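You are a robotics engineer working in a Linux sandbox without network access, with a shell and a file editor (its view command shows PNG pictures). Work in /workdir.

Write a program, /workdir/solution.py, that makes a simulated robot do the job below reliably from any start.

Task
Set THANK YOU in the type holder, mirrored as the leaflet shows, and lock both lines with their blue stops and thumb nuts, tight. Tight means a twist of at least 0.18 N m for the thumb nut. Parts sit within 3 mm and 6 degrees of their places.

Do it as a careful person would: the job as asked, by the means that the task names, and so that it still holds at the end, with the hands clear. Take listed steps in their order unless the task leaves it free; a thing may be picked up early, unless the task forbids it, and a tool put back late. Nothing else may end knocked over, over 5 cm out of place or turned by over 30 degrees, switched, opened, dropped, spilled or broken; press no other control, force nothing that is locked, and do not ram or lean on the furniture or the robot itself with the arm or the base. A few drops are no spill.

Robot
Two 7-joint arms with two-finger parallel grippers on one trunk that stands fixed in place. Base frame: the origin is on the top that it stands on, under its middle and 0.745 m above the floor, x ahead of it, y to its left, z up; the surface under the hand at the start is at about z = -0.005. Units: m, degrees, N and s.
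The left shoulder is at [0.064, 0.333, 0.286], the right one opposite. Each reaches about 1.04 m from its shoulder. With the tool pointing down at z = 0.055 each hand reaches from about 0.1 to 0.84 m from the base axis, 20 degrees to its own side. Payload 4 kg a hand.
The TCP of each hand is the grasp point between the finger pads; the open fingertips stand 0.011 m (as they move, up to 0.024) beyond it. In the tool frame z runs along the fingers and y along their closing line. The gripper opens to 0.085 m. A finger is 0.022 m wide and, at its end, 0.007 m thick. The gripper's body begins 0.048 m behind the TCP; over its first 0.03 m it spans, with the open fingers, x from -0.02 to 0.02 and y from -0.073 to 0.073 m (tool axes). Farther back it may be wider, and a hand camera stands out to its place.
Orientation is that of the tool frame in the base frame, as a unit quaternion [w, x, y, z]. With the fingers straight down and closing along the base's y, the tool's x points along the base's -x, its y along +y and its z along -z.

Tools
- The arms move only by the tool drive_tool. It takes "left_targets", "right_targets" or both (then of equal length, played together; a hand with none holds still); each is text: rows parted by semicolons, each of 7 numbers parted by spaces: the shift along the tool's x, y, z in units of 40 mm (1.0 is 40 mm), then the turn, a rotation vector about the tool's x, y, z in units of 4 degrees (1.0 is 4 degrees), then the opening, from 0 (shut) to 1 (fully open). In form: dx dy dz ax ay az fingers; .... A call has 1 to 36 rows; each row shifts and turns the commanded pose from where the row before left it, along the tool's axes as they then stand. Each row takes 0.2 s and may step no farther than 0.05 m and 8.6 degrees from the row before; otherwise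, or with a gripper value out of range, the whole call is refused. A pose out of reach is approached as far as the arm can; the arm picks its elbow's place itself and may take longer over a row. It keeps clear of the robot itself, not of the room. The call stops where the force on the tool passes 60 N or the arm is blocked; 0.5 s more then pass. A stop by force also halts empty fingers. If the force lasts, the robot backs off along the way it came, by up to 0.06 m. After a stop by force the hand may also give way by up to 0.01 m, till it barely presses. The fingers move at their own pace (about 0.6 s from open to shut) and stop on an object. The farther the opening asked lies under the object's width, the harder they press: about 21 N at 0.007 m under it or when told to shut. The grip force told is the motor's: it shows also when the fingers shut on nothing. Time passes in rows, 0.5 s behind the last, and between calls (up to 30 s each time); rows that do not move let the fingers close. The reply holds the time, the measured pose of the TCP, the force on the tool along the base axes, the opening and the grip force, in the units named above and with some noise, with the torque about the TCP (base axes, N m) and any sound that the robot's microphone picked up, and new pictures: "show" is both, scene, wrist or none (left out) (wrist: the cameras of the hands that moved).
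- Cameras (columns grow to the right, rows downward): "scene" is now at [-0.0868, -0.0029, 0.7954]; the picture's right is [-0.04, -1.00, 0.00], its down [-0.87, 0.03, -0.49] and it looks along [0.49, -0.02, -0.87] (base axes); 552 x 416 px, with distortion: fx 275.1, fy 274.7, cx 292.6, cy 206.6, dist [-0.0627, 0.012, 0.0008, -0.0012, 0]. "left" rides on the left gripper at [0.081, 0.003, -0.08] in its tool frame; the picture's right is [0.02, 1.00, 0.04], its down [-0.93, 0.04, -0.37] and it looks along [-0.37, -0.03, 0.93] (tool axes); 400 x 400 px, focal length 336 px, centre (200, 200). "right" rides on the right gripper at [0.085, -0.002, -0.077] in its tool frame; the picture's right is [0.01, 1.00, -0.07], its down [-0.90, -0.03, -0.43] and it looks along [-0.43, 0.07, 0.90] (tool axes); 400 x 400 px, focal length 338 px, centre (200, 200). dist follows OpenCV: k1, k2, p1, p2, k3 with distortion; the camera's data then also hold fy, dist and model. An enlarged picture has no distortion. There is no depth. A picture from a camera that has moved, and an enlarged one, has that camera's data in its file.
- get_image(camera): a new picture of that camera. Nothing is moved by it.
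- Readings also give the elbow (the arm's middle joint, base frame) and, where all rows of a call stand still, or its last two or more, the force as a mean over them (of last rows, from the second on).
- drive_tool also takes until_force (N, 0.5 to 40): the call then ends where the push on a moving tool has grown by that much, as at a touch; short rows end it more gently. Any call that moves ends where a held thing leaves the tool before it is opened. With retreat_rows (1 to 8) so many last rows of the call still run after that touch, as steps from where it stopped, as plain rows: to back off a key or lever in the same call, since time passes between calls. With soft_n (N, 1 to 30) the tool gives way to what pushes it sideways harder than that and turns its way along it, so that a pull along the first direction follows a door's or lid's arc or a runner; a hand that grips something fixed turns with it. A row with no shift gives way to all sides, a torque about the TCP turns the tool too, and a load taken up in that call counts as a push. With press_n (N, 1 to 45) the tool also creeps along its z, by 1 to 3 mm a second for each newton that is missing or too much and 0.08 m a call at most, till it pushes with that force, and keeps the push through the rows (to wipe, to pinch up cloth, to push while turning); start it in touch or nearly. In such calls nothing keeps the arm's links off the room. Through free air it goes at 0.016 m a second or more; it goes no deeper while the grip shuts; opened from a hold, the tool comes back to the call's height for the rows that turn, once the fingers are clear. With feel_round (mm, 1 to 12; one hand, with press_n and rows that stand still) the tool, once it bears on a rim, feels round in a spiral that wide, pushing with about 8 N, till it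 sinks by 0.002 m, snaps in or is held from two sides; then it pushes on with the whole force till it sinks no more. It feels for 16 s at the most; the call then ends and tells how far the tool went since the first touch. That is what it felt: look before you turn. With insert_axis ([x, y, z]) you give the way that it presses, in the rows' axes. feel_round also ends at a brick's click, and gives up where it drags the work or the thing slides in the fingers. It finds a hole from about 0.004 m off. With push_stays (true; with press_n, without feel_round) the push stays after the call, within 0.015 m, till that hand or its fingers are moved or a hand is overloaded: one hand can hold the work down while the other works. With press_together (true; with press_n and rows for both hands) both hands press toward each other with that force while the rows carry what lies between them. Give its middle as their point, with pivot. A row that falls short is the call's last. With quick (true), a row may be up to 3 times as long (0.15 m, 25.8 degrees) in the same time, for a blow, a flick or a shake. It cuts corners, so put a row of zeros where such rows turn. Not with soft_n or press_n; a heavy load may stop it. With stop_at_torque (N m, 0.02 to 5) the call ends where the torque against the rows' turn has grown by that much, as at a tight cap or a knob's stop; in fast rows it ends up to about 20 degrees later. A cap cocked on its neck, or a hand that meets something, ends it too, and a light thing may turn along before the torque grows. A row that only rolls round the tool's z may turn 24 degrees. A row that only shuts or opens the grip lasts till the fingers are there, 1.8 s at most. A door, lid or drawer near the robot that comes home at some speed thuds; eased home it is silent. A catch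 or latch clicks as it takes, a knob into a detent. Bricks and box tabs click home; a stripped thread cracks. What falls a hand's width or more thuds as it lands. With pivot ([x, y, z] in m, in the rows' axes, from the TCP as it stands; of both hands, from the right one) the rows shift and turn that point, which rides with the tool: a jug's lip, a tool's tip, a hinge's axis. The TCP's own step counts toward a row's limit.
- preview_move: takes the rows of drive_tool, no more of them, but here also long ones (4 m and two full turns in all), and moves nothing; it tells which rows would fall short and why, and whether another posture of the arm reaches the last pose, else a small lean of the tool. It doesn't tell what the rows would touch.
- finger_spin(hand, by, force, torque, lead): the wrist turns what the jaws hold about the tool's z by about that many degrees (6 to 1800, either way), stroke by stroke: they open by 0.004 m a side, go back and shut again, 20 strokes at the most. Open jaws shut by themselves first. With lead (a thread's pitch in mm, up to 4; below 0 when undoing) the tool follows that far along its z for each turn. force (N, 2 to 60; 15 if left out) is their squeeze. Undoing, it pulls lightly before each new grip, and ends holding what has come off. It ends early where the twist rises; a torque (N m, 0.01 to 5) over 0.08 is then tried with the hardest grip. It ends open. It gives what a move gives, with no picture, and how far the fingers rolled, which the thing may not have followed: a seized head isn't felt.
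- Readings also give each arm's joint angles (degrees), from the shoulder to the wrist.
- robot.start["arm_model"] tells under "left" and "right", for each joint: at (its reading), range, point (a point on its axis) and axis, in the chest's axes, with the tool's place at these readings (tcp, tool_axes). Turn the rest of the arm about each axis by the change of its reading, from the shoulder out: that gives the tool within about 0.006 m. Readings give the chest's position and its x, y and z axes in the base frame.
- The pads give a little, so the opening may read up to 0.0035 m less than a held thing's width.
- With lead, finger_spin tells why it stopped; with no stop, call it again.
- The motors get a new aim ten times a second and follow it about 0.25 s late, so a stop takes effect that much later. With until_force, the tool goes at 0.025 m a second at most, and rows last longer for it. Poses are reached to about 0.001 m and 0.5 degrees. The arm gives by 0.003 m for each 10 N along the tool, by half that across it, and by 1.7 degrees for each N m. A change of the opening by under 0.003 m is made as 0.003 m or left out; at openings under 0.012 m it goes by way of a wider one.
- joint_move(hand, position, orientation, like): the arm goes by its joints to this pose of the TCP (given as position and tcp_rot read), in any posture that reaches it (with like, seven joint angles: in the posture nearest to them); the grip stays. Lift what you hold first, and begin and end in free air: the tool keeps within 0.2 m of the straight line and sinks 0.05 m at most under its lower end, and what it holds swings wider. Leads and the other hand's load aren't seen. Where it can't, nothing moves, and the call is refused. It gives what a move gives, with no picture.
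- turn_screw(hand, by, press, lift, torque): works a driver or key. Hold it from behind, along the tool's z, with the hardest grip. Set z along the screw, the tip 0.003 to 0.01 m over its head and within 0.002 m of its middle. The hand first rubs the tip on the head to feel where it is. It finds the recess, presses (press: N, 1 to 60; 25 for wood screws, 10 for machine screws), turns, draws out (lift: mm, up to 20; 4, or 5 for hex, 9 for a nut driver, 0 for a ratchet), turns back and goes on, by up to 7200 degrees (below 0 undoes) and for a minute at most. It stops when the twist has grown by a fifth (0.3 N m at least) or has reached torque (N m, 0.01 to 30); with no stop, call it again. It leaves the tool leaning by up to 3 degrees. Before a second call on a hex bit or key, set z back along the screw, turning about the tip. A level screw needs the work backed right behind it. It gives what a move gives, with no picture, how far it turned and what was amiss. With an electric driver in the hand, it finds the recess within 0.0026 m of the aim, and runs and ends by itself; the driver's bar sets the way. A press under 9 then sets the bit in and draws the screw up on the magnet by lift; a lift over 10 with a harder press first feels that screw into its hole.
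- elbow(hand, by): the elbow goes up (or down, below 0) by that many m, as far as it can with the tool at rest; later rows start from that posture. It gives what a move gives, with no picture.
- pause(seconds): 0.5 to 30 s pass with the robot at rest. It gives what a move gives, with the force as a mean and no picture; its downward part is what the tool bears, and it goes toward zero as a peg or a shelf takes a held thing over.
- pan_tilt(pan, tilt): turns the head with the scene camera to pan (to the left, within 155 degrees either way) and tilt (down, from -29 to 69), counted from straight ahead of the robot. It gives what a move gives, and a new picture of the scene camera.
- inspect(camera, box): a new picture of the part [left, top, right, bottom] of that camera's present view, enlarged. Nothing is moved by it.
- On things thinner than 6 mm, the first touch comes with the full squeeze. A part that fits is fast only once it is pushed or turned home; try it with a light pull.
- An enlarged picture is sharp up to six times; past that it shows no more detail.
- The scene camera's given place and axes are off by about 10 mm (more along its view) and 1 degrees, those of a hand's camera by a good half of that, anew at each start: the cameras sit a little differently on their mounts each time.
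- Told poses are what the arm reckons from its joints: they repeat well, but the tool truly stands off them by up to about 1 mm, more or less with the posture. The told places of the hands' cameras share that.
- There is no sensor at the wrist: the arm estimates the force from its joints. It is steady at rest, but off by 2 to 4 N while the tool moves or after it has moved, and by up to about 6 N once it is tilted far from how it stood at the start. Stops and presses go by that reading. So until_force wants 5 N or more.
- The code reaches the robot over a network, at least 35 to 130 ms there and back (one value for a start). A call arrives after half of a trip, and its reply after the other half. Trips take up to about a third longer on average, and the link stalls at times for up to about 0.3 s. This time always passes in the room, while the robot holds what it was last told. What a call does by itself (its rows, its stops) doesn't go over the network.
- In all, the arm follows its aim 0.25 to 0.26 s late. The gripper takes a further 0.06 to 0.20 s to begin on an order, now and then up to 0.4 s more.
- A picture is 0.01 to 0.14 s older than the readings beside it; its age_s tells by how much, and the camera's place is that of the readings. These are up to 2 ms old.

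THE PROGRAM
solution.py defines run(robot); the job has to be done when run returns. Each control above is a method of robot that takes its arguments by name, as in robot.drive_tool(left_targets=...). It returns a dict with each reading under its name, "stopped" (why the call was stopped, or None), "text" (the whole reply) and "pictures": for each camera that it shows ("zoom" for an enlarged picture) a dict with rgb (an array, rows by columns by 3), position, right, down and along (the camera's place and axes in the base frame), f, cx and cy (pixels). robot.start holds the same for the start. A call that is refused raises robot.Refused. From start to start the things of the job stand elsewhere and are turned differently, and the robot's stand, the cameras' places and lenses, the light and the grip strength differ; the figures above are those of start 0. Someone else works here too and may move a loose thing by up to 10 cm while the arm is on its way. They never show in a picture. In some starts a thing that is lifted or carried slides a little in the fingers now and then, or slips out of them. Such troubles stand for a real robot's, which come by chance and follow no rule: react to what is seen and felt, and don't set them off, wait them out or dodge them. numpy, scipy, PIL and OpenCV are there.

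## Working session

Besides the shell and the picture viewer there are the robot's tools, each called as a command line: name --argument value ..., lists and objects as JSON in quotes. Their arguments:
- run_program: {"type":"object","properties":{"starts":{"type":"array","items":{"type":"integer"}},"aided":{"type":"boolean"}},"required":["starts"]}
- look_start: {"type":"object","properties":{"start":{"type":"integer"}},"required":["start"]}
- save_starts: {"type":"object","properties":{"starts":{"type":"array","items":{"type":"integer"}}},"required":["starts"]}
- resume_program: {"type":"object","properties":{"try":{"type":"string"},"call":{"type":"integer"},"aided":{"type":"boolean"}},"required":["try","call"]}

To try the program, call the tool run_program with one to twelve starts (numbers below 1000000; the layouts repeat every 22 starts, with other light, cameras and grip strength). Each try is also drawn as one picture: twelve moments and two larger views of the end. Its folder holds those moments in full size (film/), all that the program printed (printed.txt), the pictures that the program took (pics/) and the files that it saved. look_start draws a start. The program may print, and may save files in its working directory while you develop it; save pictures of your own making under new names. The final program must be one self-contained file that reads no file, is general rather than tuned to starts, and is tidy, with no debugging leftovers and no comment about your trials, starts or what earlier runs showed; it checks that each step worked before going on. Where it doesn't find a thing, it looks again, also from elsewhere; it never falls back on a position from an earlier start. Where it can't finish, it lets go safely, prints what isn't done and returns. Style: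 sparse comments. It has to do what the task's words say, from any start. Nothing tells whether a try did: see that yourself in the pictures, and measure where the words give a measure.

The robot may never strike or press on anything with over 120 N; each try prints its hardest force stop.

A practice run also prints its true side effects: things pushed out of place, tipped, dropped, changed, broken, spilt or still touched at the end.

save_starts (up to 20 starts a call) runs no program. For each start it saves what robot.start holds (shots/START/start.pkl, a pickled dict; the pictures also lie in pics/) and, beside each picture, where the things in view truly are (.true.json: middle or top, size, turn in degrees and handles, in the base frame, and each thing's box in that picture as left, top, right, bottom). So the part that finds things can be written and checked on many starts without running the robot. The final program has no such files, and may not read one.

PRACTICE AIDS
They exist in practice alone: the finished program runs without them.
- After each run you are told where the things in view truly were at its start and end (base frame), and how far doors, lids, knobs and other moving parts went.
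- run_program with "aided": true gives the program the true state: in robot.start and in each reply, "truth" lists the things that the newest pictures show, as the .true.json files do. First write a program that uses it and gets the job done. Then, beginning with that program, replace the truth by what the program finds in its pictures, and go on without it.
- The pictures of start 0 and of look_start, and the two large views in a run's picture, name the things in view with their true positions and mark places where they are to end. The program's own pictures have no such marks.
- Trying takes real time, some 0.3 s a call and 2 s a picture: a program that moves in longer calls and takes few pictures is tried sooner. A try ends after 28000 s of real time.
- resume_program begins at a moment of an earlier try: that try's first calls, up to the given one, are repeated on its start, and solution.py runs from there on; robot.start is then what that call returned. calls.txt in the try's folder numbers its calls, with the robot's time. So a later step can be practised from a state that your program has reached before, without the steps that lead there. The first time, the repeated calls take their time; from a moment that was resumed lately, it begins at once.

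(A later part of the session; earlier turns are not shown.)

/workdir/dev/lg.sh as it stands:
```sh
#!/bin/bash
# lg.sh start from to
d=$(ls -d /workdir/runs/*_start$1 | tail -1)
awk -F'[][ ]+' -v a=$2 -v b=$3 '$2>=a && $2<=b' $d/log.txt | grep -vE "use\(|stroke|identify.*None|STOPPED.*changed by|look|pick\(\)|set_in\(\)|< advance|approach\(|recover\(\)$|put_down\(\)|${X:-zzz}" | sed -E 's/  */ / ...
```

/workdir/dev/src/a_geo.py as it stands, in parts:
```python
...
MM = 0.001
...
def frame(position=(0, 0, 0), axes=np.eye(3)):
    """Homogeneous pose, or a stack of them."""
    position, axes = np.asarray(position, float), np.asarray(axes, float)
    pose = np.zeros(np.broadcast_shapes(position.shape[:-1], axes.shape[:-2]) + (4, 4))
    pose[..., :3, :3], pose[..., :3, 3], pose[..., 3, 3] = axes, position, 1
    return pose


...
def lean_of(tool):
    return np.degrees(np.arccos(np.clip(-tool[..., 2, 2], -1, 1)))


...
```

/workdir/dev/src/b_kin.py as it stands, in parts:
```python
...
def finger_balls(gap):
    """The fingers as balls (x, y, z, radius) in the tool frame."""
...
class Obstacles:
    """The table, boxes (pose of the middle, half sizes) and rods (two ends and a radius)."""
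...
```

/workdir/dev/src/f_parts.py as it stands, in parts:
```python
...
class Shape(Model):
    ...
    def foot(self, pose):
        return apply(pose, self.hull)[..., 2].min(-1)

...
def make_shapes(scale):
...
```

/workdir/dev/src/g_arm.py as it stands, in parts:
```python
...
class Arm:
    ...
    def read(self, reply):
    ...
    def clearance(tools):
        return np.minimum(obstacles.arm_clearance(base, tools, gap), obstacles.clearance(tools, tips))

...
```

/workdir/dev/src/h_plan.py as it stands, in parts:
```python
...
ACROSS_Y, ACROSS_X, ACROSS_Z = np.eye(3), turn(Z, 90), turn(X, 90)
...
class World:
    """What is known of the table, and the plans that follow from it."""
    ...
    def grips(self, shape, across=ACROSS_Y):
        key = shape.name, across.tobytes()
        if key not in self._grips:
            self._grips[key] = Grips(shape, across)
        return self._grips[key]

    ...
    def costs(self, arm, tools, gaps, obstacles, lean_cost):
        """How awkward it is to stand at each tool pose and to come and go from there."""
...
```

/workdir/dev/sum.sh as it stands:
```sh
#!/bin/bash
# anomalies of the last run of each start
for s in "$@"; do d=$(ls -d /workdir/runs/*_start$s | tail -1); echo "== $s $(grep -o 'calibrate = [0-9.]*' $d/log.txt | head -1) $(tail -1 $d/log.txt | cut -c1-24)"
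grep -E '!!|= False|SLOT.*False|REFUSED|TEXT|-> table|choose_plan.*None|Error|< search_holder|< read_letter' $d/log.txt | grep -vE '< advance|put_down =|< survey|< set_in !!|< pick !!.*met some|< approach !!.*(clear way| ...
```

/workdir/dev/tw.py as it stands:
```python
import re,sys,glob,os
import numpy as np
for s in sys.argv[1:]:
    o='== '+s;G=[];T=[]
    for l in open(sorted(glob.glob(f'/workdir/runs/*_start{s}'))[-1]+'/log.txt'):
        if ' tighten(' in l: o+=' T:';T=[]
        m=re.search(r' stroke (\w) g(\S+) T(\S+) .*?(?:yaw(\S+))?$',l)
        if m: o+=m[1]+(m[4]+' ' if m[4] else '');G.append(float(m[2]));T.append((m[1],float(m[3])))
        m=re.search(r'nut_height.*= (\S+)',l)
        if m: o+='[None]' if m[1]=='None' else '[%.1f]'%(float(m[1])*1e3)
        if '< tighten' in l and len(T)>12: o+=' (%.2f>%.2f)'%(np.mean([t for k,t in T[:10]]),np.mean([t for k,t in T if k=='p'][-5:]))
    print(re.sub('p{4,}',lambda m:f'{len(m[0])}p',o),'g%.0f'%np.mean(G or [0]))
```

run_program --starts '[22,25,28,30,32,33,34,35,36,37,43,61]'

```text
start 22: the program ran to its end; ended at 1333 s after 638 calls; force stops 0; side effects: none; picture: runs/027_start22/film.png
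truly, at the start (base frame, m): letter t type middle [0.449, 0.152, 0.015], turned 76.0 degrees; letter h type middle [0.363, 0.185, 0.007], turned -166.0 degrees; letter a type middle [0.563, -0.002, 0.007], turned 93.0 degrees; letter n type middle [0.625, 0.111, 0.007], turned 153.0 degrees; letter k type middle [0.51, -0.049, 0.007], turned -154.0 degrees; letter y type middle [0.414, -0.128, 0.007], turned -105.0 degrees; letter o type middle [0.45, 0.231, 0.007], turned -159.0 degrees; letter u type middle [0.526, 0.27, 0.007], turned -104.0 degrees; short spacing block middle [0.131, -0.263, 0.004], turned -91.0 degrees; end stop middle [0.206, -0.115, 0.004], turned -133.0 degrees; long spacing block middle [0.3, -0.238, 0.004], turned -107.0 degrees; end stop middle [0.224, 0.013, 0.007], turned 120.0 degrees; thumb nut middle [0.289, 0.127, 0.001], turned -111.0 degrees; thumb nut middle [0.423, -0.073, 0.001], turned 105.0 degrees; leaflet middle [0.295, 0.29, 0.121], turned 39.0 degrees; type board middle [0.527, 0.158, -0.001], turned 31.0 degrees
truly, at the end (base frame, m): letter t type middle [0.378, 0.11, 0.019], turned 39.0 degrees; letter h type middle [0.365, 0.1, 0.019], turned 39.0 degrees; letter a type middle [0.352, 0.088, 0.019], turned 39.0 degrees; letter n type middle [0.338, 0.077, 0.019], turned -141.0 degrees; letter k type middle [0.325, 0.066, 0.019], turned 39.0 degrees; letter y type middle [0.395, 0.061, 0.019], turned 39.0 degrees; letter o type middle [0.381, 0.05, 0.019], turned 39.0 degrees; letter u type middle [0.367, 0.038, 0.019], turned 39.0 degrees; short spacing block middle [0.388, 0.118, 0.017], turned -141.0 degrees; end stop middle [0.341, 0.017, 0.016], turned 39.0 degrees; long spacing block middle [0.412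, 0.075, 0.016], turned 39.0 degrees; end stop middle [0.299, 0.045, 0.016], turned 39.0 degrees; thumb nut middle [0.29, 0.038, 0.021], turned 46.0 degrees; thumb nut middle [0.333, 0.01, 0.021], turned 2.0 degrees; leaflet middle [0.295, 0.29, 0.121], turned 39.0 degrees; type board middle [0.527, 0.158, -0.001], turned 31.0 degrees
THANK YOU is set and both lines are locked.

start 25: the program ran to its end; ended at 1983 s after 951 calls; force stops 0; side effects: none; picture: runs/027_start25/film.png
truly, at the start (base frame, m): letter t type middle [0.283, -0.558, 0.007], turned -127.0 degrees; letter h type middle [0.542, -0.598, 0.015], turned -28.0 degrees; letter a type middle [0.341, -0.506, 0.007], turned -82.0 degrees; letter n type middle [0.3, -0.481, 0.007], turned 180.0 degrees; letter k type middle [0.642, -0.434, 0.007], turned 97.0 degrees; letter y type middle [0.549, -0.39, 0.007], turned 66.0 degrees; letter o type middle [0.593, -0.493, 0.007], turned -46.0 degrees; letter u type middle [0.492, -0.49, 0.007], turned -114.0 degrees; short spacing block middle [0.236, -0.371, 0.005], turned -120.0 degrees; end stop middle [0.25, -0.513, 0.005], turned -79.0 degrees; long spacing block middle [0.276, -0.401, 0.005], turned -105.0 degrees; end stop middle [0.397, -0.269, 0.005], turned -29.0 degrees; thumb nut middle [0.402, -0.531, 0.002], turned -38.0 degrees; thumb nut middle [0.272, -0.228, 0.002], turned -14.0 degrees; leaflet middle [0.567, -0.191, 0.127], turned -36.0 degrees; type board middle [0.549, -0.637, 0.0], turned -27.0 degrees
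truly, at the end (base frame, m): letter t type middle [0.459, -0.418, 0.018], turned -39.0 degrees; letter h type middle [0.448, -0.409, 0.018], turned -39.0 degrees; letter a type middle [0.436, -0.398, 0.018], turned -39.0 degrees; letter n type middle [0.422, -0.388, 0.018], turned 141.0 degrees; letter k type middle [0.41, -0.378, 0.018], turned -39.0 degrees; letter y type middle [0.419, -0.443, 0.018], turned -39.0 degrees; letter o type middle [0.406, -0.432, 0.018], turned -39.0 degrees; letter u type middle [0.393, -0.422, 0.018], turned -39.0 degrees; short spacing block middle [0.468, -0.426, 0.016], turned -39.0 degrees; end stop middle [0.369, -0.402, 0.016], turned -39.0 degrees; long spacing block middle [0.435, -0.455, 0.016], turned -39.0 degrees; end stop middle [0.387, -0.359, 0.016], turned -39.0 degrees; thumb nut middle [0.378, -0.352, 0.021], turned -10.0 degrees; thumb nut middle [0.361, -0.396, 0.021], turned -115.0 degrees; type board middle [0.549, -0.637, 0.0], turned -27.0 degrees
THANK YOU is set and both lines are locked.

start 28: the program ran to its end; ended at 234 s after 61 calls; force stops 0; side effects: none; picture: runs/027_start28/film.png
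truly, at the start (base frame, m): letter t type middle [0.264, 0.387, 0.005], turned -84.0 degrees; letter h type middle [0.073, 0.607, 0.005], turned -67.0 degrees; letter a type middle [0.024, 0.544, 0.005], turned -83.0 degrees; letter k type middle [0.314, 0.314, 0.005], turned 16.0 degrees; letter y type middle [0.308, 0.408, 0.005], turned 80.0 degrees; letter o type middle [0.292, 0.591, 0.005], turned -58.0 degrees; short spacing block middle [0.251, 0.181, 0.003], turned -116.0 degrees; end stop middle [0.221, -0.146, 0.003], turned 111.0 degrees; long spacing block middle [0.097, 0.101, 0.003], turned 47.0 degrees; end stop middle [0.067, 0.195, 0.003], turned 166.0 degrees; thumb nut middle [0.313, 0.019, -0.001], turned -28.0 degrees; thumb nut middle [0.212, 0.096, -0.001], turned 99.0 degrees; type board middle [0.167, 0.498, -0.003], turned 95.0 degrees
truly, at the end (base frame, m): letter t type middle [0.264, 0.387, 0.005], turned -84.0 degrees; letter k type middle [0.314, 0.314, 0.005], turned 16.0 degrees; letter y type middle [0.308, 0.408, 0.005], turned 80.0 degrees; end stop middle [0.221, -0.146, 0.003], turned 111.0 degrees; long spacing block middle [0.097, 0.101, 0.003], turned 47.0 degrees; end stop middle [0.067, 0.195, 0.003], turned 166.0 degrees; leaflet middle [-0.022, -0.776, 0.134], turned 95.0 degrees; leaflet middle [-0.114, 0.306, 0.134], turned 91.0 degrees
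Stopped because the type holder was not found. Not done: nothing is set.

start 30: the program ran to its end; ended at 1329 s after 611 calls; force stops 0; side effects: none; picture: runs/027_start30/film.png
truly, at the start (base frame, m): letter t type middle [0.71, 0.248, 0.003], turned -17.0 degrees; letter h type middle [0.796, 0.244, 0.003], turned 103.0 degrees; letter a type middle [0.738, 0.285, 0.003], turned 43.0 degrees; letter n type middle [0.434, 0.06, 0.003], turned 108.0 degrees; letter k type middle [0.543, 0.424, 0.011], turned 41.0 degrees; letter y type middle [0.75, 0.499, 0.003], turned 62.0 degrees; letter o type middle [0.569, 0.166, 0.003], turned 174.0 degrees; letter u type middle [0.604, 0.395, 0.011], turned 15.0 degrees; short spacing block middle [0.34, 0.003, 0.0], turned -88.0 degrees; end stop middle [0.424, -0.069, 0.0], turned 144.0 degrees; long spacing block middle [0.292, 0.155, 0.0], turned 120.0 degrees; end stop middle [0.507, 0.009, 0.0], turned -167.0 degrees; thumb nut middle [0.32, 0.231, -0.003], turned -122.0 degrees; thumb nut middle [0.509, 0.129, -0.003], turned 83.0 degrees; leaflet middle [0.328, 0.442, 0.115], turned 53.0 degrees; type board middle [0.63, 0.388, -0.005], turned 4.0 degrees
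truly, at the end (base frame, m): letter t type middle [0.47, 0.277, 0.015], turned 42.0 degrees; letter h type middle [0.458, 0.267, 0.015], turned -138.0 degrees; letter a type middle [0.445, 0.254, 0.015], turned 42.0 degrees; letter n type middle [0.431, 0.242, 0.015], turned -138.0 degrees; letter k type middle [0.418, 0.231, 0.015], turned 42.0 degrees; letter y type middle [0.49, 0.228, 0.015], turned 42.0 degrees; letter o type middle [0.476, 0.216, 0.015], turned -138.0 degrees; letter u type middle [0.462, 0.205, 0.015], turned 42.0 degrees; end stop middle [0.393, 0.209, 0.013], turned 41.0 degrees; long spacing block middle [0.506, 0.243, 0.013], turned -138.0 degrees; end stop middle [0.437, 0.182, 0.013], turned 41.0 degrees; thumb nut middle [0.429, 0.174, 0.017], turned -53.0 degrees; thumb nut middle [0.384, 0.201, 0.017], turned -166.0 degrees; leaflet middle [0.328, 0.442, 0.115], turned 53.0 degrees; type board middle [0.63, 0.388, -0.005], turned 4.0 degrees
THANK YOU is set and both lines are locked.

start 32: the program ran to its end; ended at 1632 s after 739 calls; force stops 0; side effects: none; picture: runs/027_start32/film.png
truly, at the start (base frame, m): letter t type middle [0.647, 0.532, 0.019], turned -53.0 degrees; letter h type middle [0.712, 0.477, 0.011], turned 100.0 degrees; letter a type middle [0.507, 0.202, 0.011], turned -174.0 degrees; letter n type middle [0.376, 0.21, 0.011], turned 176.0 degrees; letter k type middle [0.491, 0.308, 0.011], turned -26.0 degrees; letter y type middle [0.515, 0.711, 0.011], turned -24.0 degrees; letter o type middle [0.524, 0.346, 0.011], turned 157.0 degrees; letter u type middle [0.466, 0.263, 0.011], turned 49.0 degrees; short spacing block middle [0.285, 0.276, 0.009], turned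 90.0 degrees; end stop middle [0.326, 0.185, 0.009], turned 114.0 degrees; long spacing block middle [0.376, 0.051, 0.009], turned 59.0 degrees; end stop middle [0.129, 0.155, 0.009], turned -143.0 degrees; thumb nut middle [0.422, 0.13, 0.005], turned 38.0 degrees; thumb nut middle [0.229, 0.09, 0.005], turned -147.0 degrees; leaflet middle [0.21, 0.566, 0.124], turned 62.0 degrees; type board middle [0.584, 0.528, 0.003], turned 39.0 degrees
truly, at the end (base frame, m): letter a type middle [0.406, 0.405, 0.023], turned 49.0 degrees; letter n type middle [0.393, 0.392, 0.023], turned -131.0 degrees; letter k type middle [0.382, 0.379, 0.023], turned 49.0 degrees; letter y type middle [0.453, 0.386, 0.023], turned 49.0 degrees; letter o type middle [0.441, 0.372, 0.023], turned -132.0 degrees; letter u type middle [0.429, 0.358, 0.023], turned 49.0 degrees; short spacing block middle [0.436, 0.441, 0.021], turned -131.0 degrees; end stop middle [0.407, 0.333, 0.021], turned 48.0 degrees; long spacing block middle [0.468, 0.402, 0.021], turned -131.0 degrees; end stop middle [0.36, 0.354, 0.021], turned 48.0 degrees; thumb nut middle [0.4, 0.324, 0.026], turned -86.0 degrees; thumb nut middle [0.352, 0.345, 0.026], turned 96.0 degrees; leaflet middle [0.21, 0.566, 0.124], turned 62.0 degrees; type board middle [0.584, 0.528, 0.003], turned 39.0 degrees
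THANK YOU is set and both lines are locked.

start 33: the program ran to its end; ended at 2322 s after 1055 calls; force stops 0; side effects: none; picture: runs/027_start33/film.png
truly, at the start (base frame, m): letter t type middle [0.422, -0.593, 0.012], turned 81.0 degrees; letter h type middle [0.5, -0.541, 0.004], turned 106.0 degrees; letter a type middle [0.386, -0.79, 0.004], turned -1.0 degrees; letter n type middle [0.318, -0.304, 0.004], turned -174.0 degrees; letter k type middle [0.274, -0.706, 0.004], turned 75.0 degrees; letter y type middle [0.218, -0.542, 0.004], turned 5.0 degrees; letter o type middle [0.318, -0.36, 0.004], turned 73.0 degrees; letter u type middle [0.189, -0.611, 0.004], turned 49.0 degrees; short spacing block middle [0.026, -0.264, 0.002], turned 59.0 degrees; end stop middle [0.132, -0.278, 0.002], turned -125.0 degrees; end stop middle [0.052, -0.423, 0.002], turned 165.0 degrees; thumb nut middle [0.27, -0.242, -0.001], turned 82.0 degrees; type board middle [0.379, -0.58, -0.003], turned -59.0 degrees; leaflet middle [0.487, -0.284, 0.134], turned -56.0 degrees
truly, at the end (base frame, m): letter t type middle [0.298, -0.427, 0.016], turned -51.0 degrees; letter h type middle [0.288, -0.416, 0.016], turned 130.0 degrees; letter a type middle [0.277, -0.402, 0.016], turned -50.0 degrees; letter n type middle [0.266, -0.389, 0.016], turned 130.0 degrees; letter k type middle [0.256, -0.376, 0.016], turned -50.0 degrees; letter y type middle [0.251, -0.444, 0.016], turned -51.0 degrees; letter o type middle [0.24, -0.431, 0.016], turned -51.0 degrees; letter u type middle [0.229, -0.417, 0.016], turned -50.0 degrees; short spacing block middle [0.305, -0.437, 0.014], turned -51.0 degrees; end stop middle [0.236, -0.351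, 0.014], turned -52.0 degrees; long spacing block middle [0.265, -0.46, 0.014], turned 129.0 degrees; end stop middle [0.209, -0.393, 0.014], turned -51.0 degrees; thumb nut middle [0.202, -0.384, 0.018], turned -179.0 degrees; thumb nut middle [0.229, -0.343, 0.018], turned 1.0 degrees; type board middle [0.379, -0.58, -0.003], turned -59.0 degrees; leaflet middle [-0.202, 0.546, 0.134], turned -51.0 degrees
THANK YOU is set and both lines are locked.

start 34: the program ran to its end; ended at 1602 s after 740 calls; force stops 0; side effects: none; picture: runs/027_start34/film.png
truly, at the start (base frame, m): letter t type middle [0.508, -0.422, 0.008], turned 98.0 degrees; letter h type middle [0.358, -0.66, 0.008], turned 99.0 degrees; letter a type middle [0.586, -0.4, 0.008], turned -67.0 degrees; letter n type middle [0.178, -0.347, 0.008], turned -69.0 degrees; letter k type middle [0.639, -0.638, 0.008], turned -124.0 degrees; letter y type middle [0.244, -0.528, 0.008], turned 10.0 degrees; letter o type middle [0.527, -0.464, 0.008], turned 2.0 degrees; letter u type middle [0.676, -0.668, 0.008], turned 128.0 degrees; short spacing block middle [0.289, -0.196, 0.006], turned 85.0 degrees; end stop middle [0.418, -0.304, 0.006], turned -63.0 degrees; long spacing block middle [0.282, -0.438, 0.006], turned 51.0 degrees; end stop middle [0.179, -0.235, 0.006], turned 103.0 degrees; thumb nut middle [0.264, -0.271, 0.002], turned -136.0 degrees; thumb nut middle [0.332, -0.492, 0.002], turned 151.0 degrees; leaflet middle [0.489, -0.131, 0.125], turned -46.0 degrees; type board middle [0.485, -0.622, 0.0], turned -49.0 degrees
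truly, at the end (base frame, m): letter t type middle [0.404, -0.413, 0.019], turned -49.0 degrees; letter h type middle [0.395, -0.401, 0.019], turned 131.0 degrees; letter a type middle [0.384, -0.389, 0.019], turned -49.0 degrees; letter n type middle [0.372, -0.376, 0.019], turned 131.0 degrees; letter k type middle [0.362, -0.364, 0.019], turned -48.0 degrees; letter y type middle [0.359, -0.431, 0.019], turned -49.0 degrees; letter o type middle [0.348, -0.418, 0.019], turned -49.0 degrees; letter u type middle [0.337, -0.405, 0.019], turned -48.0 degrees; short spacing block middle [0.412, -0.422, 0.017], turned -49.0 degrees; end stop middle [0.341, -0.34, 0.017], turned -49.0 degrees; long spacing block middle [0.373, -0.447, 0.017], turned -49.0 degrees; end stop middle [0.316, -0.382, 0.017], turned -49.0 degrees; thumb nut middle [0.309, -0.374, 0.021], turned 23.0 degrees; thumb nut middle [0.334, -0.333, 0.021], turned 108.0 degrees; type board middle [0.485, -0.622, 0.0], turned -49.0 degrees; leaflet middle [-0.131, 0.54, 0.125], turned -49.0 degrees
THANK YOU is set and both lines are locked.

start 35: the program ran to its end; ended at 1546 s after 735 calls; force stops 0; side effects: none; picture: runs/027_start35/film.png
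truly, at the start (base frame, m): letter t type middle [0.51, -0.749, 0.003], turned -127.0 degrees; letter h type middle [0.458, -0.398, 0.003], turned 118.0 degrees; letter a type middle [0.284, -0.406, 0.003], turned 128.0 degrees; letter n type middle [0.495, -0.6, 0.011], turned 150.0 degrees; letter k type middle [0.345, -0.507, 0.003], turned -60.0 degrees; letter y type middle [0.596, -0.579, 0.003], turned 169.0 degrees; letter o type middle [0.505, -0.465, 0.003], turned 3.0 degrees; letter u type middle [0.38, -0.716, 0.003], turned -152.0 degrees; short spacing block middle [0.323, -0.542, 0.001], turned 136.0 degrees; end stop middle [0.371, -0.164, 0.001], turned 61.0 degrees; long spacing block middle [0.29, -0.251, 0.001], turned -67.0 degrees; thumb nut middle [0.303, -0.482, -0.002], turned -159.0 degrees; type board middle [0.484, -0.591, -0.004], turned -45.0 degrees; leaflet middle [0.594, -0.293, 0.115], turned -45.0 degrees
truly, at the end (base frame, m): letter t type middle [0.397, -0.408, 0.015], turned -49.0 degrees; letter h type middle [0.387, -0.396, 0.015], turned 131.0 degrees; letter a type middle [0.375, -0.383, 0.015], turned -48.0 degrees; letter n type middle [0.364, -0.37, 0.015], turned 132.0 degrees; letter k type middle [0.353, -0.357, 0.015], turned -48.0 degrees; letter y type middle [0.35, -0.427, 0.015], turned -48.0 degrees; letter o type middle [0.339, -0.413, 0.015], turned -48.0 degrees; letter u type middle [0.327, -0.4, 0.015], turned -48.0 degrees; end stop middle [0.306, -0.376, 0.013], turned -49.0 degrees; long spacing block middle [0.365, -0.442, 0.013], turned -49.0 degrees; end stop middle [0.332, -0.333, 0.013], turned -50.0 degrees; thumb nut middle [0.298, -0.367, 0.017], turned -81.0 degrees; thumb nut middle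 [0.324, -0.325, 0.017], turned -87.0 degrees
THANK YOU is set and both lines are locked.

start 36: the program ran to its end; ended at 1379 s after 676 calls; force stops 0; side effects: none; picture: runs/027_start36/film.png
truly, at the start (base frame, m): letter t type middle [0.646, 0.422, 0.001], turned -156.0 degrees; letter h type middle [0.757, 0.321, 0.01], turned -76.0 degrees; letter a type middle [0.744, 0.122, 0.001], turned 103.0 degrees; letter n type middle [0.429, -0.015, 0.001], turned 137.0 degrees; letter k type middle [0.598, 0.111, 0.001], turned -121.0 degrees; letter y type middle [0.728, 0.21, 0.001], turned -58.0 degrees; letter o type middle [0.671, 0.126, 0.001], turned -123.0 degrees; letter u type middle [0.564, 0.035, 0.001], turned -100.0 degrees; end stop middle [0.492, 0.056, -0.001], turned -97.0 degrees; long spacing block middle [0.317, -0.037, -0.001], turned 145.0 degrees; end stop middle [0.445, -0.084, -0.001], turned 178.0 degrees; thumb nut middle [0.501, 0.263, -0.004], turned 124.0 degrees; thumb nut middle [0.231, -0.013, -0.004], turned -21.0 degrees; leaflet middle [0.351, 0.421, 0.115], turned 28.0 degrees; type board middle [0.68, 0.291, -0.006], turned 36.0 degrees
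truly, at the end (base frame, m): letter a type middle [0.487, 0.198, 0.013], turned 39.0 degrees; letter n type middle [0.474, 0.188, 0.013], turned -141.0 degrees; letter k type middle [0.462, 0.177, 0.013], turned 39.0 degrees; letter y type middle [0.528, 0.172, 0.013], turned 39.0 degrees; letter o type middle [0.514, 0.162, 0.013], turned -141.0 degrees; letter u type middle [0.501, 0.151, 0.013], turned 39.0 degrees; end stop middle [0.438, 0.157, 0.011], turned 39.0 degrees; long spacing block middle [0.544, 0.185, 0.011], turned -141.0 degrees; end stop middle [0.477, 0.131, 0.011], turned 39.0 degrees; thumb nut middle [0.429, 0.151, 0.015], turned -18.0 degrees; thumb nut middle [0.469, 0.125, 0.015], turned -57.0 degrees; leaflet middle [0.351, 0.421, 0.115], turned 28.0 degrees
THANK YOU is set and both lines are locked.

start 37: the program ran to its end; ended at 1528 s after 749 calls; force stops 0; side effects: none; picture: runs/027_start37/film.png
truly, at the start (base frame, m): letter t type middle [0.657, -0.637, 0.008], turned 42.0 degrees; letter h type middle [0.349, -0.727, 0.008], turned -52.0 degrees; letter a type middle [0.618, -0.614, 0.008], turned 97.0 degrees; letter n type middle [0.266, -0.28, 0.008], turned -28.0 degrees; letter y type middle [0.545, -0.595, 0.008], turned -159.0 degrees; letter o type middle [0.397, -0.62, 0.016], turned -141.0 degrees; letter u type middle [0.333, -0.61, 0.008], turned -160.0 degrees; short spacing block middle [0.238, -0.632, 0.006], turned 10.0 degrees; long spacing block middle [0.34, -0.53, 0.006], turned 20.0 degrees; end stop middle [0.053, -0.167, 0.006], turned 138.0 degrees; thumb nut middle [0.221, -0.352, 0.003], turned -13.0 degrees; leaflet middle [0.537, -0.301, 0.122], turned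 -42.0 degrees; type board middle [0.472, -0.646, 0.001], turned -51.0 degrees
truly, at the end (base frame, m): letter t type middle [0.399, -0.467, 0.019], turned -45.0 degrees; letter h type middle [0.388, -0.456, 0.019], turned -45.0 degrees; letter a type middle [0.377, -0.445, 0.019], turned -45.0 degrees; letter n type middle [0.365, -0.433, 0.019], turned -45.0 degrees; letter k type middle [0.354, -0.422, 0.019], turned -45.0 degrees; letter y type middle [0.356, -0.487, 0.019], turned -45.0 degrees; letter o type middle [0.344, -0.475, 0.019], turned 135.0 degrees; letter u type middle [0.332, -0.463, 0.019], turned -45.0 degrees; short spacing block middle [0.406, -0.475, 0.017], turned -45.0 degrees; end stop middle [0.333, -0.401, 0.017], turned -45.0 degrees; long spacing block middle [0.37, -0.501, 0.017], turned -45.0 degrees; end stop middle [0.311, -0.442, 0.017], turned -45.0 degrees; thumb nut middle [0.326, -0.393, 0.021], turned -86.0 degrees; thumb nut middle [0.304, -0.435, 0.021], turned -99.0 degrees
THANK YOU is set and both lines are locked.

start 43: the program ran to its end; ended at 1450 s after 666 calls; force stops 0; side effects: none; picture: runs/027_start43/film.png
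truly, at the start (base frame, m): letter t type middle [0.642, 0.508, 0.016], turned 75.0 degrees; letter h type middle [0.733, 0.376, 0.008], turned -72.0 degrees; letter a type middle [0.616, 0.237, 0.008], turned 122.0 degrees; letter n type middle [0.359, 0.103, 0.008], turned -114.0 degrees; letter k type middle [0.656, 0.261, 0.008], turned 166.0 degrees; letter y type middle [0.403, 0.371, 0.008], turned -34.0 degrees; letter o type middle [0.705, 0.457, 0.016], turned -61.0 degrees; letter u type middle [0.464, 0.167, 0.008], turned 117.0 degrees; short spacing block middle [0.346, -0.026, 0.006], turned 94.0 degrees; end stop middle [0.407, -0.022, 0.006], turned 103.0 degrees; long spacing block middle [0.516, 0.169, 0.006], turned 141.0 degrees; end stop middle [0.291, 0.258, 0.006], turned 144.0 degrees; thumb nut middle [0.345, 0.336, 0.002], turned -125.0 degrees; thumb nut middle [0.322, 0.155, 0.002], turned -160.0 degrees; leaflet middle [0.331, 0.532, 0.134], turned 50.0 degrees; type board middle [0.632, 0.436, 0.001], turned 48.0 degrees
truly, at the end (base frame, m): letter h type middle [0.433, 0.313, 0.019], turned 46.0 degrees; letter a type middle [0.421, 0.301, 0.019], turned 46.0 degrees; letter n type middle [0.409, 0.288, 0.019], turned 46.0 degrees; letter k type middle [0.398, 0.277, 0.019], turned 46.0 degrees; letter y type middle [0.465, 0.28, 0.019], turned 46.0 degrees; letter o type middle [0.453, 0.267, 0.019], turned 46.0 degrees; letter u type middle [0.442, 0.255, 0.019], turned 46.0 degrees; short spacing block middle [0.452, 0.332, 0.017], turned -134.0 degrees; end stop middle [0.42, 0.232, 0.017], turned 46.0 degrees; long spacing block middle [0.479, 0.295, 0.017], turned -134.0 degrees; end stop middle [0.377, 0.254,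 0.017], turned 45.0 degrees; thumb nut middle [0.369, 0.246, 0.022], turned -49.0 degrees; thumb nut middle [0.412, 0.225, 0.022], turned -33.0 degrees; leaflet middle [0.331, 0.532, 0.134], turned 50.0 degrees; type board middle [0.632, 0.436, 0.001], turned 48.0 degrees
THANK YOU is set and both lines are locked.

start 61: the program ran to its end; ended at 1646 s after 755 calls; force stops 0; side effects: none; picture: runs/027_start61/film.png
truly, at the start (base frame, m): 
truly, at the end (base frame, m): letter t type middle [0.39, -0.446, 0.015], turned -47.0 degrees; letter h type middle [0.379, -0.435, 0.015], turned 133.0 degrees; letter a type middle [0.367, -0.422, 0.015], turned -46.0 degrees; letter n type middle [0.355, -0.409, 0.015], turned -46.0 degrees; letter k type middle [0.343, -0.397, 0.015], turned -46.0 degrees; letter y type middle [0.343, -0.467, 0.015], turned -46.0 degrees; letter o type middle [0.331, -0.454, 0.015], turned -46.0 degrees; letter u type middle [0.319, -0.441, 0.015], turned -46.0 degrees; short spacing block middle [0.398, -0.456, 0.013], turned 133.0 degrees; end stop middle [0.296, -0.417, 0.013], turned -46.0 degrees; long spacing block middle [0.359, -0.482, 0.013], turned -46.0 degrees; end stop middle [0.321, -0.373, 0.013], turned -47.0 degrees; thumb nut middle [0.313, -0.365, 0.017], turned -38.0 degrees; thumb nut middle [0.289, -0.409, 0.017], turned 46.0 degrees
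THANK YOU is set and both lines are locked.
```

```bash
cd /workdir; python3 dev/tw.py 22 25 30 32 33 34 35 36 37 43 61 | sed -E 's/ \([^)]*\)//g'; N=40 dev/sum.sh 22 25 30 32 33 34 35 36 37 43 61 | grep -vE "c[0-9][0-9] lean[0-9]* -> table" | cut -c1-100; N=12 W=120 X="take_post" dev/lg.sh 28 0 61; grep look runs/027_start28/log.txt | grep -v "<" | cut -c1-75 | sed -E 's/  */ /g' | head -8
```

```text
== 22 T:[5.2]23p[-0.2]SSppp[-0.1] T:[5.2]23p[-0.4]SSppp[-0.3] g28
== 25 T:[6.3]26p[0.1]sSsSppp[-0.4]SSppp[-0.4] T:[6.4]26p[0.1]sSSppp[-0.6]SSppp[-0.5] g38
== 30 T:[4.8]21p[-0.3]SSppp[-0.3] T:[4.7]21p[0.0]SSppp[-0.1] g42
== 32 T:[6.7]29p[-0.1]SSppp[-0.2] T:[6.5]28p[-0.1]ssSSppp[-0.4]SSppp[-0.4] g22
== 33 T:[6.1]25p[0.0]SSppp[-0.1] T: T: T:[5.7]27p[0.3]SS4p[-0.5]SS4p[-0.4] g22
== 34 T:[4.8]23p[-0.1]SS4p[-0.4] T:[4.7]22p[0.1]SssS4p[-0.2]SS4p[-0.4] g32
== 35 T:[5.8]25p[-0.1]SSppp[-0.3] T:[5.4]25p[0.0]ssSS4p[-0.6]SS4p[-0.5] g32
== 36 T:[5.1]24p[0.3]SssS4p[-0.2]SS4p[-0.2] T:[5.4]25p[0.2]sSS4p[-0.0] g43
== 37 T:[4.4]24p[0.2]sssSS4p[-0.4]SS4p[-0.4] T:[4.3]24p[0.2]sssSS4p[-0.3]SS4p[-0.4] g35
== 43 T:[4.7]22p[0.1]ssSS4p[-0.2] T:[4.5]21p[0.0]ssSS4p[-0.3]SS4p[-0.3] g40
== 61 T:[6.1]26p[-0.1]sSsSppp[-0.3] T:[5.8]25p[0.0]ssSSppp[-0.4]SSppp[-0.4] g29
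== 22 calibrate = 0.9917 [ 638   1333s] cpu 269.6
== 25 calibrate = 0.919 [ 951   1983s] cpu 388.7
[ 165] < pick !! the A is not between the fingers
[ 172] < approach !! the A is not as it was
[ 184] < pick !! the held thing left the tool
[ 191] < read_letter = <A [ 290.3 -514.2 5.1] yaw-80.4 tilt90 s0.96 m86> 
[ 191] choose_plan(the A 1) = <plan left c140 lean40 -> table [ 0.207 -0.006 0.007]> 
[ 237] travel !! the held thing left the tool
[ 348] travel !! the held thing left the tool
[ 358] < search_holder = True 
[ 360] < read_letter = <A [ 439.8 -401.9 23.4] yaw-38.0 tilt0 s0.74 m63> 
[ 431] < make_room = False 
[ 521] < recover = False 
[ 554] < pick !! the held thing left the tool
== 30 calibrate = 1.006 [ 611   1329s] cpu 259.1
[ 126] < approach !! the T is not as it was
[ 153] < approach !! the H is not as it was
== 32 calibrate = 1.007 [ 739   1632s] cpu 288.7
[ 340] choose_plan(the stop 2) = <plan left c209 lean150 -> table [0.586 0.299 0.023]> 
[ 344] < approach !! the stop is not as it was
== 33 calibrate = 0.9537 [1055   2322s] cpu 321.0
[ 234] travel !! the held thing left the tool
[ 322] < pick !! the held thing left the tool
[ 330] < read_letter = <U [ 204.7 -603.8 2.8] yaw136.3 tilt90 s0.88 m90> 
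[ 330] choose_plan(the U 2) = <plan right c166 lean90 -> table [0.19 0.006 0.003]> 
[ 334] < approach !! the U is not as it was
[ 337] < read_letter = <U [ 204.7 -603.5 2.8] yaw136.4 tilt90 s0.89 m91> 
[ 337] choose_plan(the U 2) = <plan right c166 lean90 -> table [0.19 0.006 0.003]> 
[ 341] < approach !! the U is not as it was
[ 344] < read_letter = <U [ 204.7 -603.6 2.8] yaw136.4 tilt90 s0.88 m90> 
[ 344] choose_plan(the U 2) = <plan right c166 lean90 -> table [0.19 0.006 0.003]> 
[ 361] choose_plan(the U 2) = <plan right c167 lean90 -> table [ 0.25 -0.694 0.003]> 
[ 447] choose_plan(the stop 2) = <plan right c131 lean30 -> table [0.19 0.006 0.004]> 
[ 455] < pick !! the held thing left the tool
[ 462] choose_plan(the stop 2) = <plan right c192 lean60 -> table [ 0.22 -0.654 0.005]> 
[ 477] choose_plan(the stop 2) = <plan right c172 lean90 -> table [ 0.34 -0.804 0.005]> 
[ 491] choose_plan(the stop 2) = <plan right c170 lean90 -> table [ 0.22 -0.654 0.005]> 
[ 505] choose_plan(the stop 2) = <plan right c172 lean90 -> table [ 0.34 -0.804 0.005]> 
[ 519] choose_plan(the stop 2) = <plan right c170 lean90 -> table [ 0.22 -0.654 0.005]> 
[ 533] choose_plan(the stop 2) = <plan right c172 lean90 -> table [ 0.34 -0.804 0.005]> 
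[ 547] choose_plan(the stop 2) = <plan right c170 lean90 -> table [ 0.22 -0.654 0.005]> 
[ 561] choose_plan(the stop 2) = <plan right c172 lean90 -> table [ 0.34 -0.804 0.005]> 
[ 575] choose_plan(the stop 2) = <plan right c170 lean90 -> table [ 0.22 -0.654 0.005]> 
[ 584] travel !! the held thing left the tool
[ 584] < put_down !! the held thing left the tool
[ 590] choose_plan(the stop 2) = <plan right c172 lean90 -> table [ 0.34 -0.804 0.005]> 
[ 604] choose_plan(the stop 2) = <plan right c173 lean90 -> table [0.19 0.006 0.005]> 
[ 619] choose_plan(the stop 2) = <plan right c172 lean90 -> table [ 0.34 -0.804 0.005]> 
[ 634] choose_plan(the stop 2) = <plan right c173 lean90 -> table [0.19 0.006 0.005]> 
[ 646] TEXT heard: thud
[ 646] travel !! the held thing left the tool
[ 646] < put_down !! the held thing left the tool
[ 845] travel !! the left arm fell short
[ 845] < use !! the left arm fell short
[ 845] < tighten !! the left arm fell short
[ 848] travel !! the left arm fell short
[ 848] < use !! the left arm fell short
== 34 calibrate = 0.9356 [ 740   1602s] cpu 247.6
[ 378] travel !! the held thing left the tool
[ 384] < search_holder = True 
== 35 calibrate = 0.9745 [ 735   1546s] cpu 217.0
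[ 132] < pick !! the H is not between the fingers
[ 140] < approach !! the H is not as it was
[ 351] < recover = False 
== 36 calibrate = 0.9308 [ 676   1379s] cpu 223.2
== 37 calibrate = 0.9062 [ 749   1528s] cpu 177.6
== 43 calibrate = 0.9467 [ 666   1450s] cpu 242.5
== 61 calibrate = 0.9808 [ 755   1646s] cpu 205.6
[ 3] get_ready()
[ 7] find_holder(view)
[ 8] travel([-76.8 705.9 450. ]h110.0l0.0)  j[-91 13 27 66 -6 102 6] 
[ 10] travel([ -76.8 -705.9 450. ]h-110.0l0.0)  j[-72 16 57 67 -14 103 14] 
[ 12] travel([-76.8 705.9 450. ]h110.0l0.0)  j[-91 13 27 66 -6 102 6] 
[ 13] travel([ -76.8 -705.9 450. ]h-110.0l0.0)  j[-72 16 57 67 -14 103 14] 
[ 16] travel([760.4 36.4 355.8]h2.4l42.0)  j[ 28 39 -6 57 31 51 -46] 
[ 21] travel([-76.8 705.9 450. ]h110.0l0.0)  j[-90 13 28 67 -6 102 6] 
[ 23] travel([ 758.1 -534. 381.2]h2.0l28.0)  j[-14 42 20 38 -26 76 28] 
[ 28] travel([ -76.8 -705.9 450. ]h-110.0l0.0)  j[-73 16 56 67 -14 103 14] 
[ 31] travel([756.5 45.2 355.8]h3.0l42.0)  j[ 27 37 -6 59 32 50 -46] 
[ 36] travel([-76.8 705.9 450. ]h110.0l0.0)  j[-91 13 28 67 -6 102 6] 
[ 8 26s] look([0.138 0.244 0.012], [0.48, 0.52], 0.04) = False 
[ 10 38s] look([-0.014 -0.012 0.012], [0.48, 0.52], 0.04) = False 
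[ 12 40s] look([0.138 0.244 0.012], [0.48, 0.52], 0.04) = False 
[ 13 41s] look([-0.014 -0.012 0.012], [0.48, 0.52], 0.04) = False 
[ 13 41s] look([0.918 0.048 0.012], [0.48, 0.52], 0.04)
[ 21 74s] look([0.138 0.248 0.012], [0.48, 0.52], 0.04) = False 
[ 21 74s] look([ 0.818 -0.58 0.012], [0.48, 0.52], 0.04)
[ 24 84s] look([-0.018 0. 0.012], [0.48, 0.52], 0.04) = False 
```

```bash
cd /workdir; grep -h -B2 SHORT runs/027_start*/log.txt | sed -E 's/  */ /g; s/pose//g' | cut -c1-170 | head -9; X="travel|recover|advance|choose|find|survey|read_l" N=14 W=110 dev/lg.sh 33 322 349;  X="travel|recover|advance|survey|reach|check_h|< pick  |< appr" N=12 W=110 dev/lg.sh 25 415 440
```

```text
[ 844 1821s] tighten(the nut of line 2)
[ 844 1821s] use(right)
[ 845 1833s] SHORT [650.3 259.4 361.6]h-17.5l6.1 goal [485.2 632.9 391.7]h28.9l4.0 [ 4 37 -4 44 1 93 10]
--
[ 846 1834s] tighten(the nut of line 2)
[ 846 1834s] use(right)
[ 848 1847s] SHORT [-78. 706.2 445.1]h109.9l0.5 goal [-76.8 705.9 450. ]h110.0l0.0 [-83 14 38 68 -9 102 9]
[ 322] STOPPED drive_tool the held thing left the tool
[ 322] < pick !! the held thing left the tool
[ 327] id = <U [ 206.6 -603.9 2.8] yaw136.6 tilt90 s0.90 m63 illegible> 
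[ 330] id = <U [ 204.7 -603.8 2.8] yaw136.3 tilt90 s0.88 m90> 
[ 334] id = <A [ 207.7 -605.5 3.7] yaw136.7 tilt90 s0.89 m124 illegible> 
[ 334] < approach !! the U is not as it was
[ 337] id = <U [ 204.7 -603.5 2.8] yaw136.4 tilt90 s0.89 m91> 
[ 341] id = <A [ 207.6 -605.7 3.7] yaw136.7 tilt90 s0.86 m122 illegible> 
[ 341] < approach !! the U is not as it was
[ 344] id = <U [ 204.7 -603.6 2.8] yaw136.4 tilt90 s0.88 m90> 
[ 348] id = <U [ 207.3 -605.1 2.8] yaw136.8 tilt90 s0.93 m115> 
[ 348] < approach = <U [ 207.3 -605.1 2.8] yaw136.8 tilt90 s0.88 m90> 
[ 427] id = <nut [ 272.2 -229. 2. ] yaw42.0 tilt0 s0.89 m80> 
[ 431] id = <nut [ 273.9 -225.7 2. ] yaw6.0 tilt0 s0.87 m76> 
[ 431] < make_room = False 
[ 431] find(U, [ 0.4353 -0.3978 0.017 ]) = <U [ 478.5 -481.9 6.6] yaw-117.2 tilt0 s0.95 m108> 
[ 431] choose_plan(the U of line 2) = <plan right c18 grip[-6.1 0. 28.1] lean0 -> the U of line 2> 
[ 436] id = <U [ 478. -482.9 6.6] yaw-117.3 tilt0 s0.99 m189> 
[ 440] < pick  at [ 480.3 -476.9 75.4]h-117.2l0.2 F[ 1.5 0.7 -1.3] open19.6 
```

```bash
cd /workdir; X="travel|recover|advance|survey|reach|check_h|< pick  |< appr|lower|close_l|set_in" N=22 W=120 dev/lg.sh 25 348 426; X="travel|recover|advance|survey|check_h|< appr|lower|close_l|set_in|choose" N=7 W=130 dev/lg.sh 25 158 176;  X="travel|recover|advance|survey|check_h|< appr|lower|close_l|set_in|choose" N=7 W=130 dev/lg.sh 35 126 146
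```

```text
[ 348] STOPPED drive_tool the held thing left the tool
[ 350] find(U, [ 0.4666 -0.4639 0. ])
[ 350] search_holder(., [ 0.4666 -0.4639 0. ])
[ 354] id = <O [ 405.6 -432.5 17. ] yaw141.9 tilt0 s0.81 m170> 
[ 354] id = <A [ 435.3 -398.6 17. ] yaw-38.3 tilt0 s0.92 m149> 
[ 354] id = <Y [ 418.7 -443.3 17. ] yaw-37.0 tilt0 s0.90 m153> 
[ 354] id = <H [ 454.4 -422.8 18.2] yaw143.5 tilt96 s0.75 m56 illegible> 
[ 354] id = <H [ 447.9 -409. 17. ] yaw142.6 tilt0 s0.84 m145> 
[ 354] id = <long [ 435.2 -455.9 15.6] yaw142.1 tilt0 s0.84 m84> 
[ 354] id = <K [ 454.9 -422.4 16.8] yaw142.4 tilt90 s0.71 m62 illegible> 
[ 354] id = <T [ 459. -417.9 17. ] yaw-38.9 tilt0 s0.78 m91> 
[ 358] id = <K [ 410.2 -378. 17. ] yaw-38.3 tilt0 s0.95 m157> 
[ 358] id = <O [ 405.8 -432.1 17. ] yaw141.9 tilt0 s0.84 m172> 
[ 358] id = <U [ 430.7 -399.6 24.2] yaw-130.2 tilt95 s0.66 m56 illegible> 
[ 358] < search_holder = True 
[ 358] read_letter()
[ 360] id = <A [ 439.8 -401.9 23.4] yaw-38.0 tilt0 s0.74 m63> 
[ 360] < read_letter = <A [ 439.8 -401.9 23.4] yaw-38.0 tilt0 s0.74 m63> 
[ 363] id = <U [ 478.5 -481.9 6.6] yaw-117.2 tilt0 s0.95 m108> 
[ 363] < find = <U [ 478.5 -481.9 6.6] yaw-117.2 tilt0 s0.95 m108> 
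[ 367] id = <A [ 435.3 -397.8 17. ] yaw-38.5 tilt0 s0.91 m145> 
[ 367] find(U, [ 0.4398 -0.4019 0.0234]) = <U [ 478.5 -481.9 6.6] yaw-117.2 tilt0 s0.95 m108> 
[ 158] SLOT the H of line 1 view158 True [-0.05 -0.34] dz0.0 a0.4 s0.81
[ 158] find(A, None) = <A [ 341.3 -505.2 6.6] yaw-81.9 tilt0 s1.00 m125> 
[ 162] id = <A [ 341.3 -506. 6.6] yaw-81.9 tilt0 s0.97 m242> 
[ 164] reach_in([ 340.7 -501.6 31.1]h-81.9l0.0)  at [ 340. -501.1 31.1]h-82.0l0.3 F[0.6 0.3 1.3] open30.8 
[ 165] < pick !! the A is not between the fingers
[ 168] find(A, [ 0.3413 -0.5052 0.0066]) = <A [ 341.3 -506. 6.6] yaw-81.9 tilt0 s1.00 m125> 
[ 173] find(A, [ 0.3413 -0.506 0.0066])
[ 129] id = <H [ 458.8 -398.7 2.6] yaw118.7 tilt0 s0.93 m213> 
[ 131] reach_in([ 455.9 -393.5 26.6]h-61.3l0.0)  at [ 456.1 -393.5 26.8]h-61.3l0.1 F[-0.5 0.3 0.2] open31.9 
[ 132] < pick !! the H is not between the fingers
[ 135] find(H, [ 0.4572 -0.3972 0.0026]) = <H [ 458.8 -398.7 2.6] yaw118.7 tilt0 s0.95 m117> 
[ 141] find(H, [ 0.4588 -0.3987 0.0026])
[ 144] id = <H [ 404.4 -343.8 2.6] yaw117.0 tilt0 s0.98 m112> 
[ 144] < find = <H [ 404.4 -343.8 2.6] yaw117.0 tilt0 s0.98 m112> 
```

```bash
cd /workdir; cat > dev/t28.py <<'EOF'
exec(open('/workdir/dev/dv.py').read())
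w=World([]);shapes=make_shapes(.95)
for n in ('T','short spacing block','long spacing block','stop','nut'):
    sh=shapes[n];R=sh.rests;C=np.full((len(R),len(R)),np.inf)
    for across in (ACROSS_Y,ACROSS_X,ACROSS_Z):
        g=w.grips(sh,across)
        def ok(axes):
            held=frame(-sh.foot(frame(axes=axes))*Z,axes)@g.tools
            return (Obstacles(0).clearance(held,finger_balls(g.width))>2.2*MM)&(lean_of(held)<63)&(abs(held[:,2,1])<.45)
        F=[np.any([ok(r@t[:3,:3]) for t in sh.symmetries],0) for r in R]
        for i,j in itertools.product(range(len(R)),repeat=2):
            if (F[i]&F[j]).any(): C[i,j]=min(C[i,j],g.costs[F[i]&F[j]].min())
    print(n,[np.round(r[2],1).tolist() for r in R]);print(np.round(C))
EOF
python3 dev/t28.py
```

```text
T [[0.0, 0.0, 1.0], [0.0, 1.0, 0.0], [-1.0, 0.0, 0.0], [0.0, -1.0, 0.0], [1.0, 0.0, 0.0], [0.0, 0.0, -1.0]]
[[ 8. 10. 14. 10. 13. inf]
 [10.  8. 14. inf 13. 10.]
 [14. 14.  9. 14. inf 14.]
 [10. inf 14.  8. 13. 10.]
 [13. 13. inf 13.  9. 13.]
 [inf 10. 14. 10. 13.  8.]]
short spacing block [[0.0, 0.0, 1.0], [0.0, 1.0, 0.0], [-1.0, 0.0, 0.0]]
[[ 8. 11. 71.]
 [11.  9. 67.]
 [71. 67. 10.]]
long spacing block [[0.0, 0.0, 1.0], [0.0, 1.0, 0.0], [-1.0, 0.0, 0.0]]
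[[ 8. 11. 10.]
 [11.  8.  9.]
 [10.  9.  7.]]
stop [[0.0, 0.0, 1.0], [0.0, 1.0, 0.0], [-1.0, 0.0, 0.0], [0.0, -1.0, 0.0], [1.0, 0.0, 0.0], [0.3, 0.0, -0.9]]
[[ 7. inf  8. inf 13. inf]
 [inf 10. 17. inf 11. inf]
 [ 8. 17.  7. 17. inf 11.]
 [inf inf 17. 10. 11. inf]
 [13. 11. inf 11.  8.  8.]
 [inf inf 11. inf  8.  8.]]
nut [[0.0, 0.0, 1.0], [-1.0, 0.0, 0.0]]
[[23. inf]
 [inf  8.]]
```

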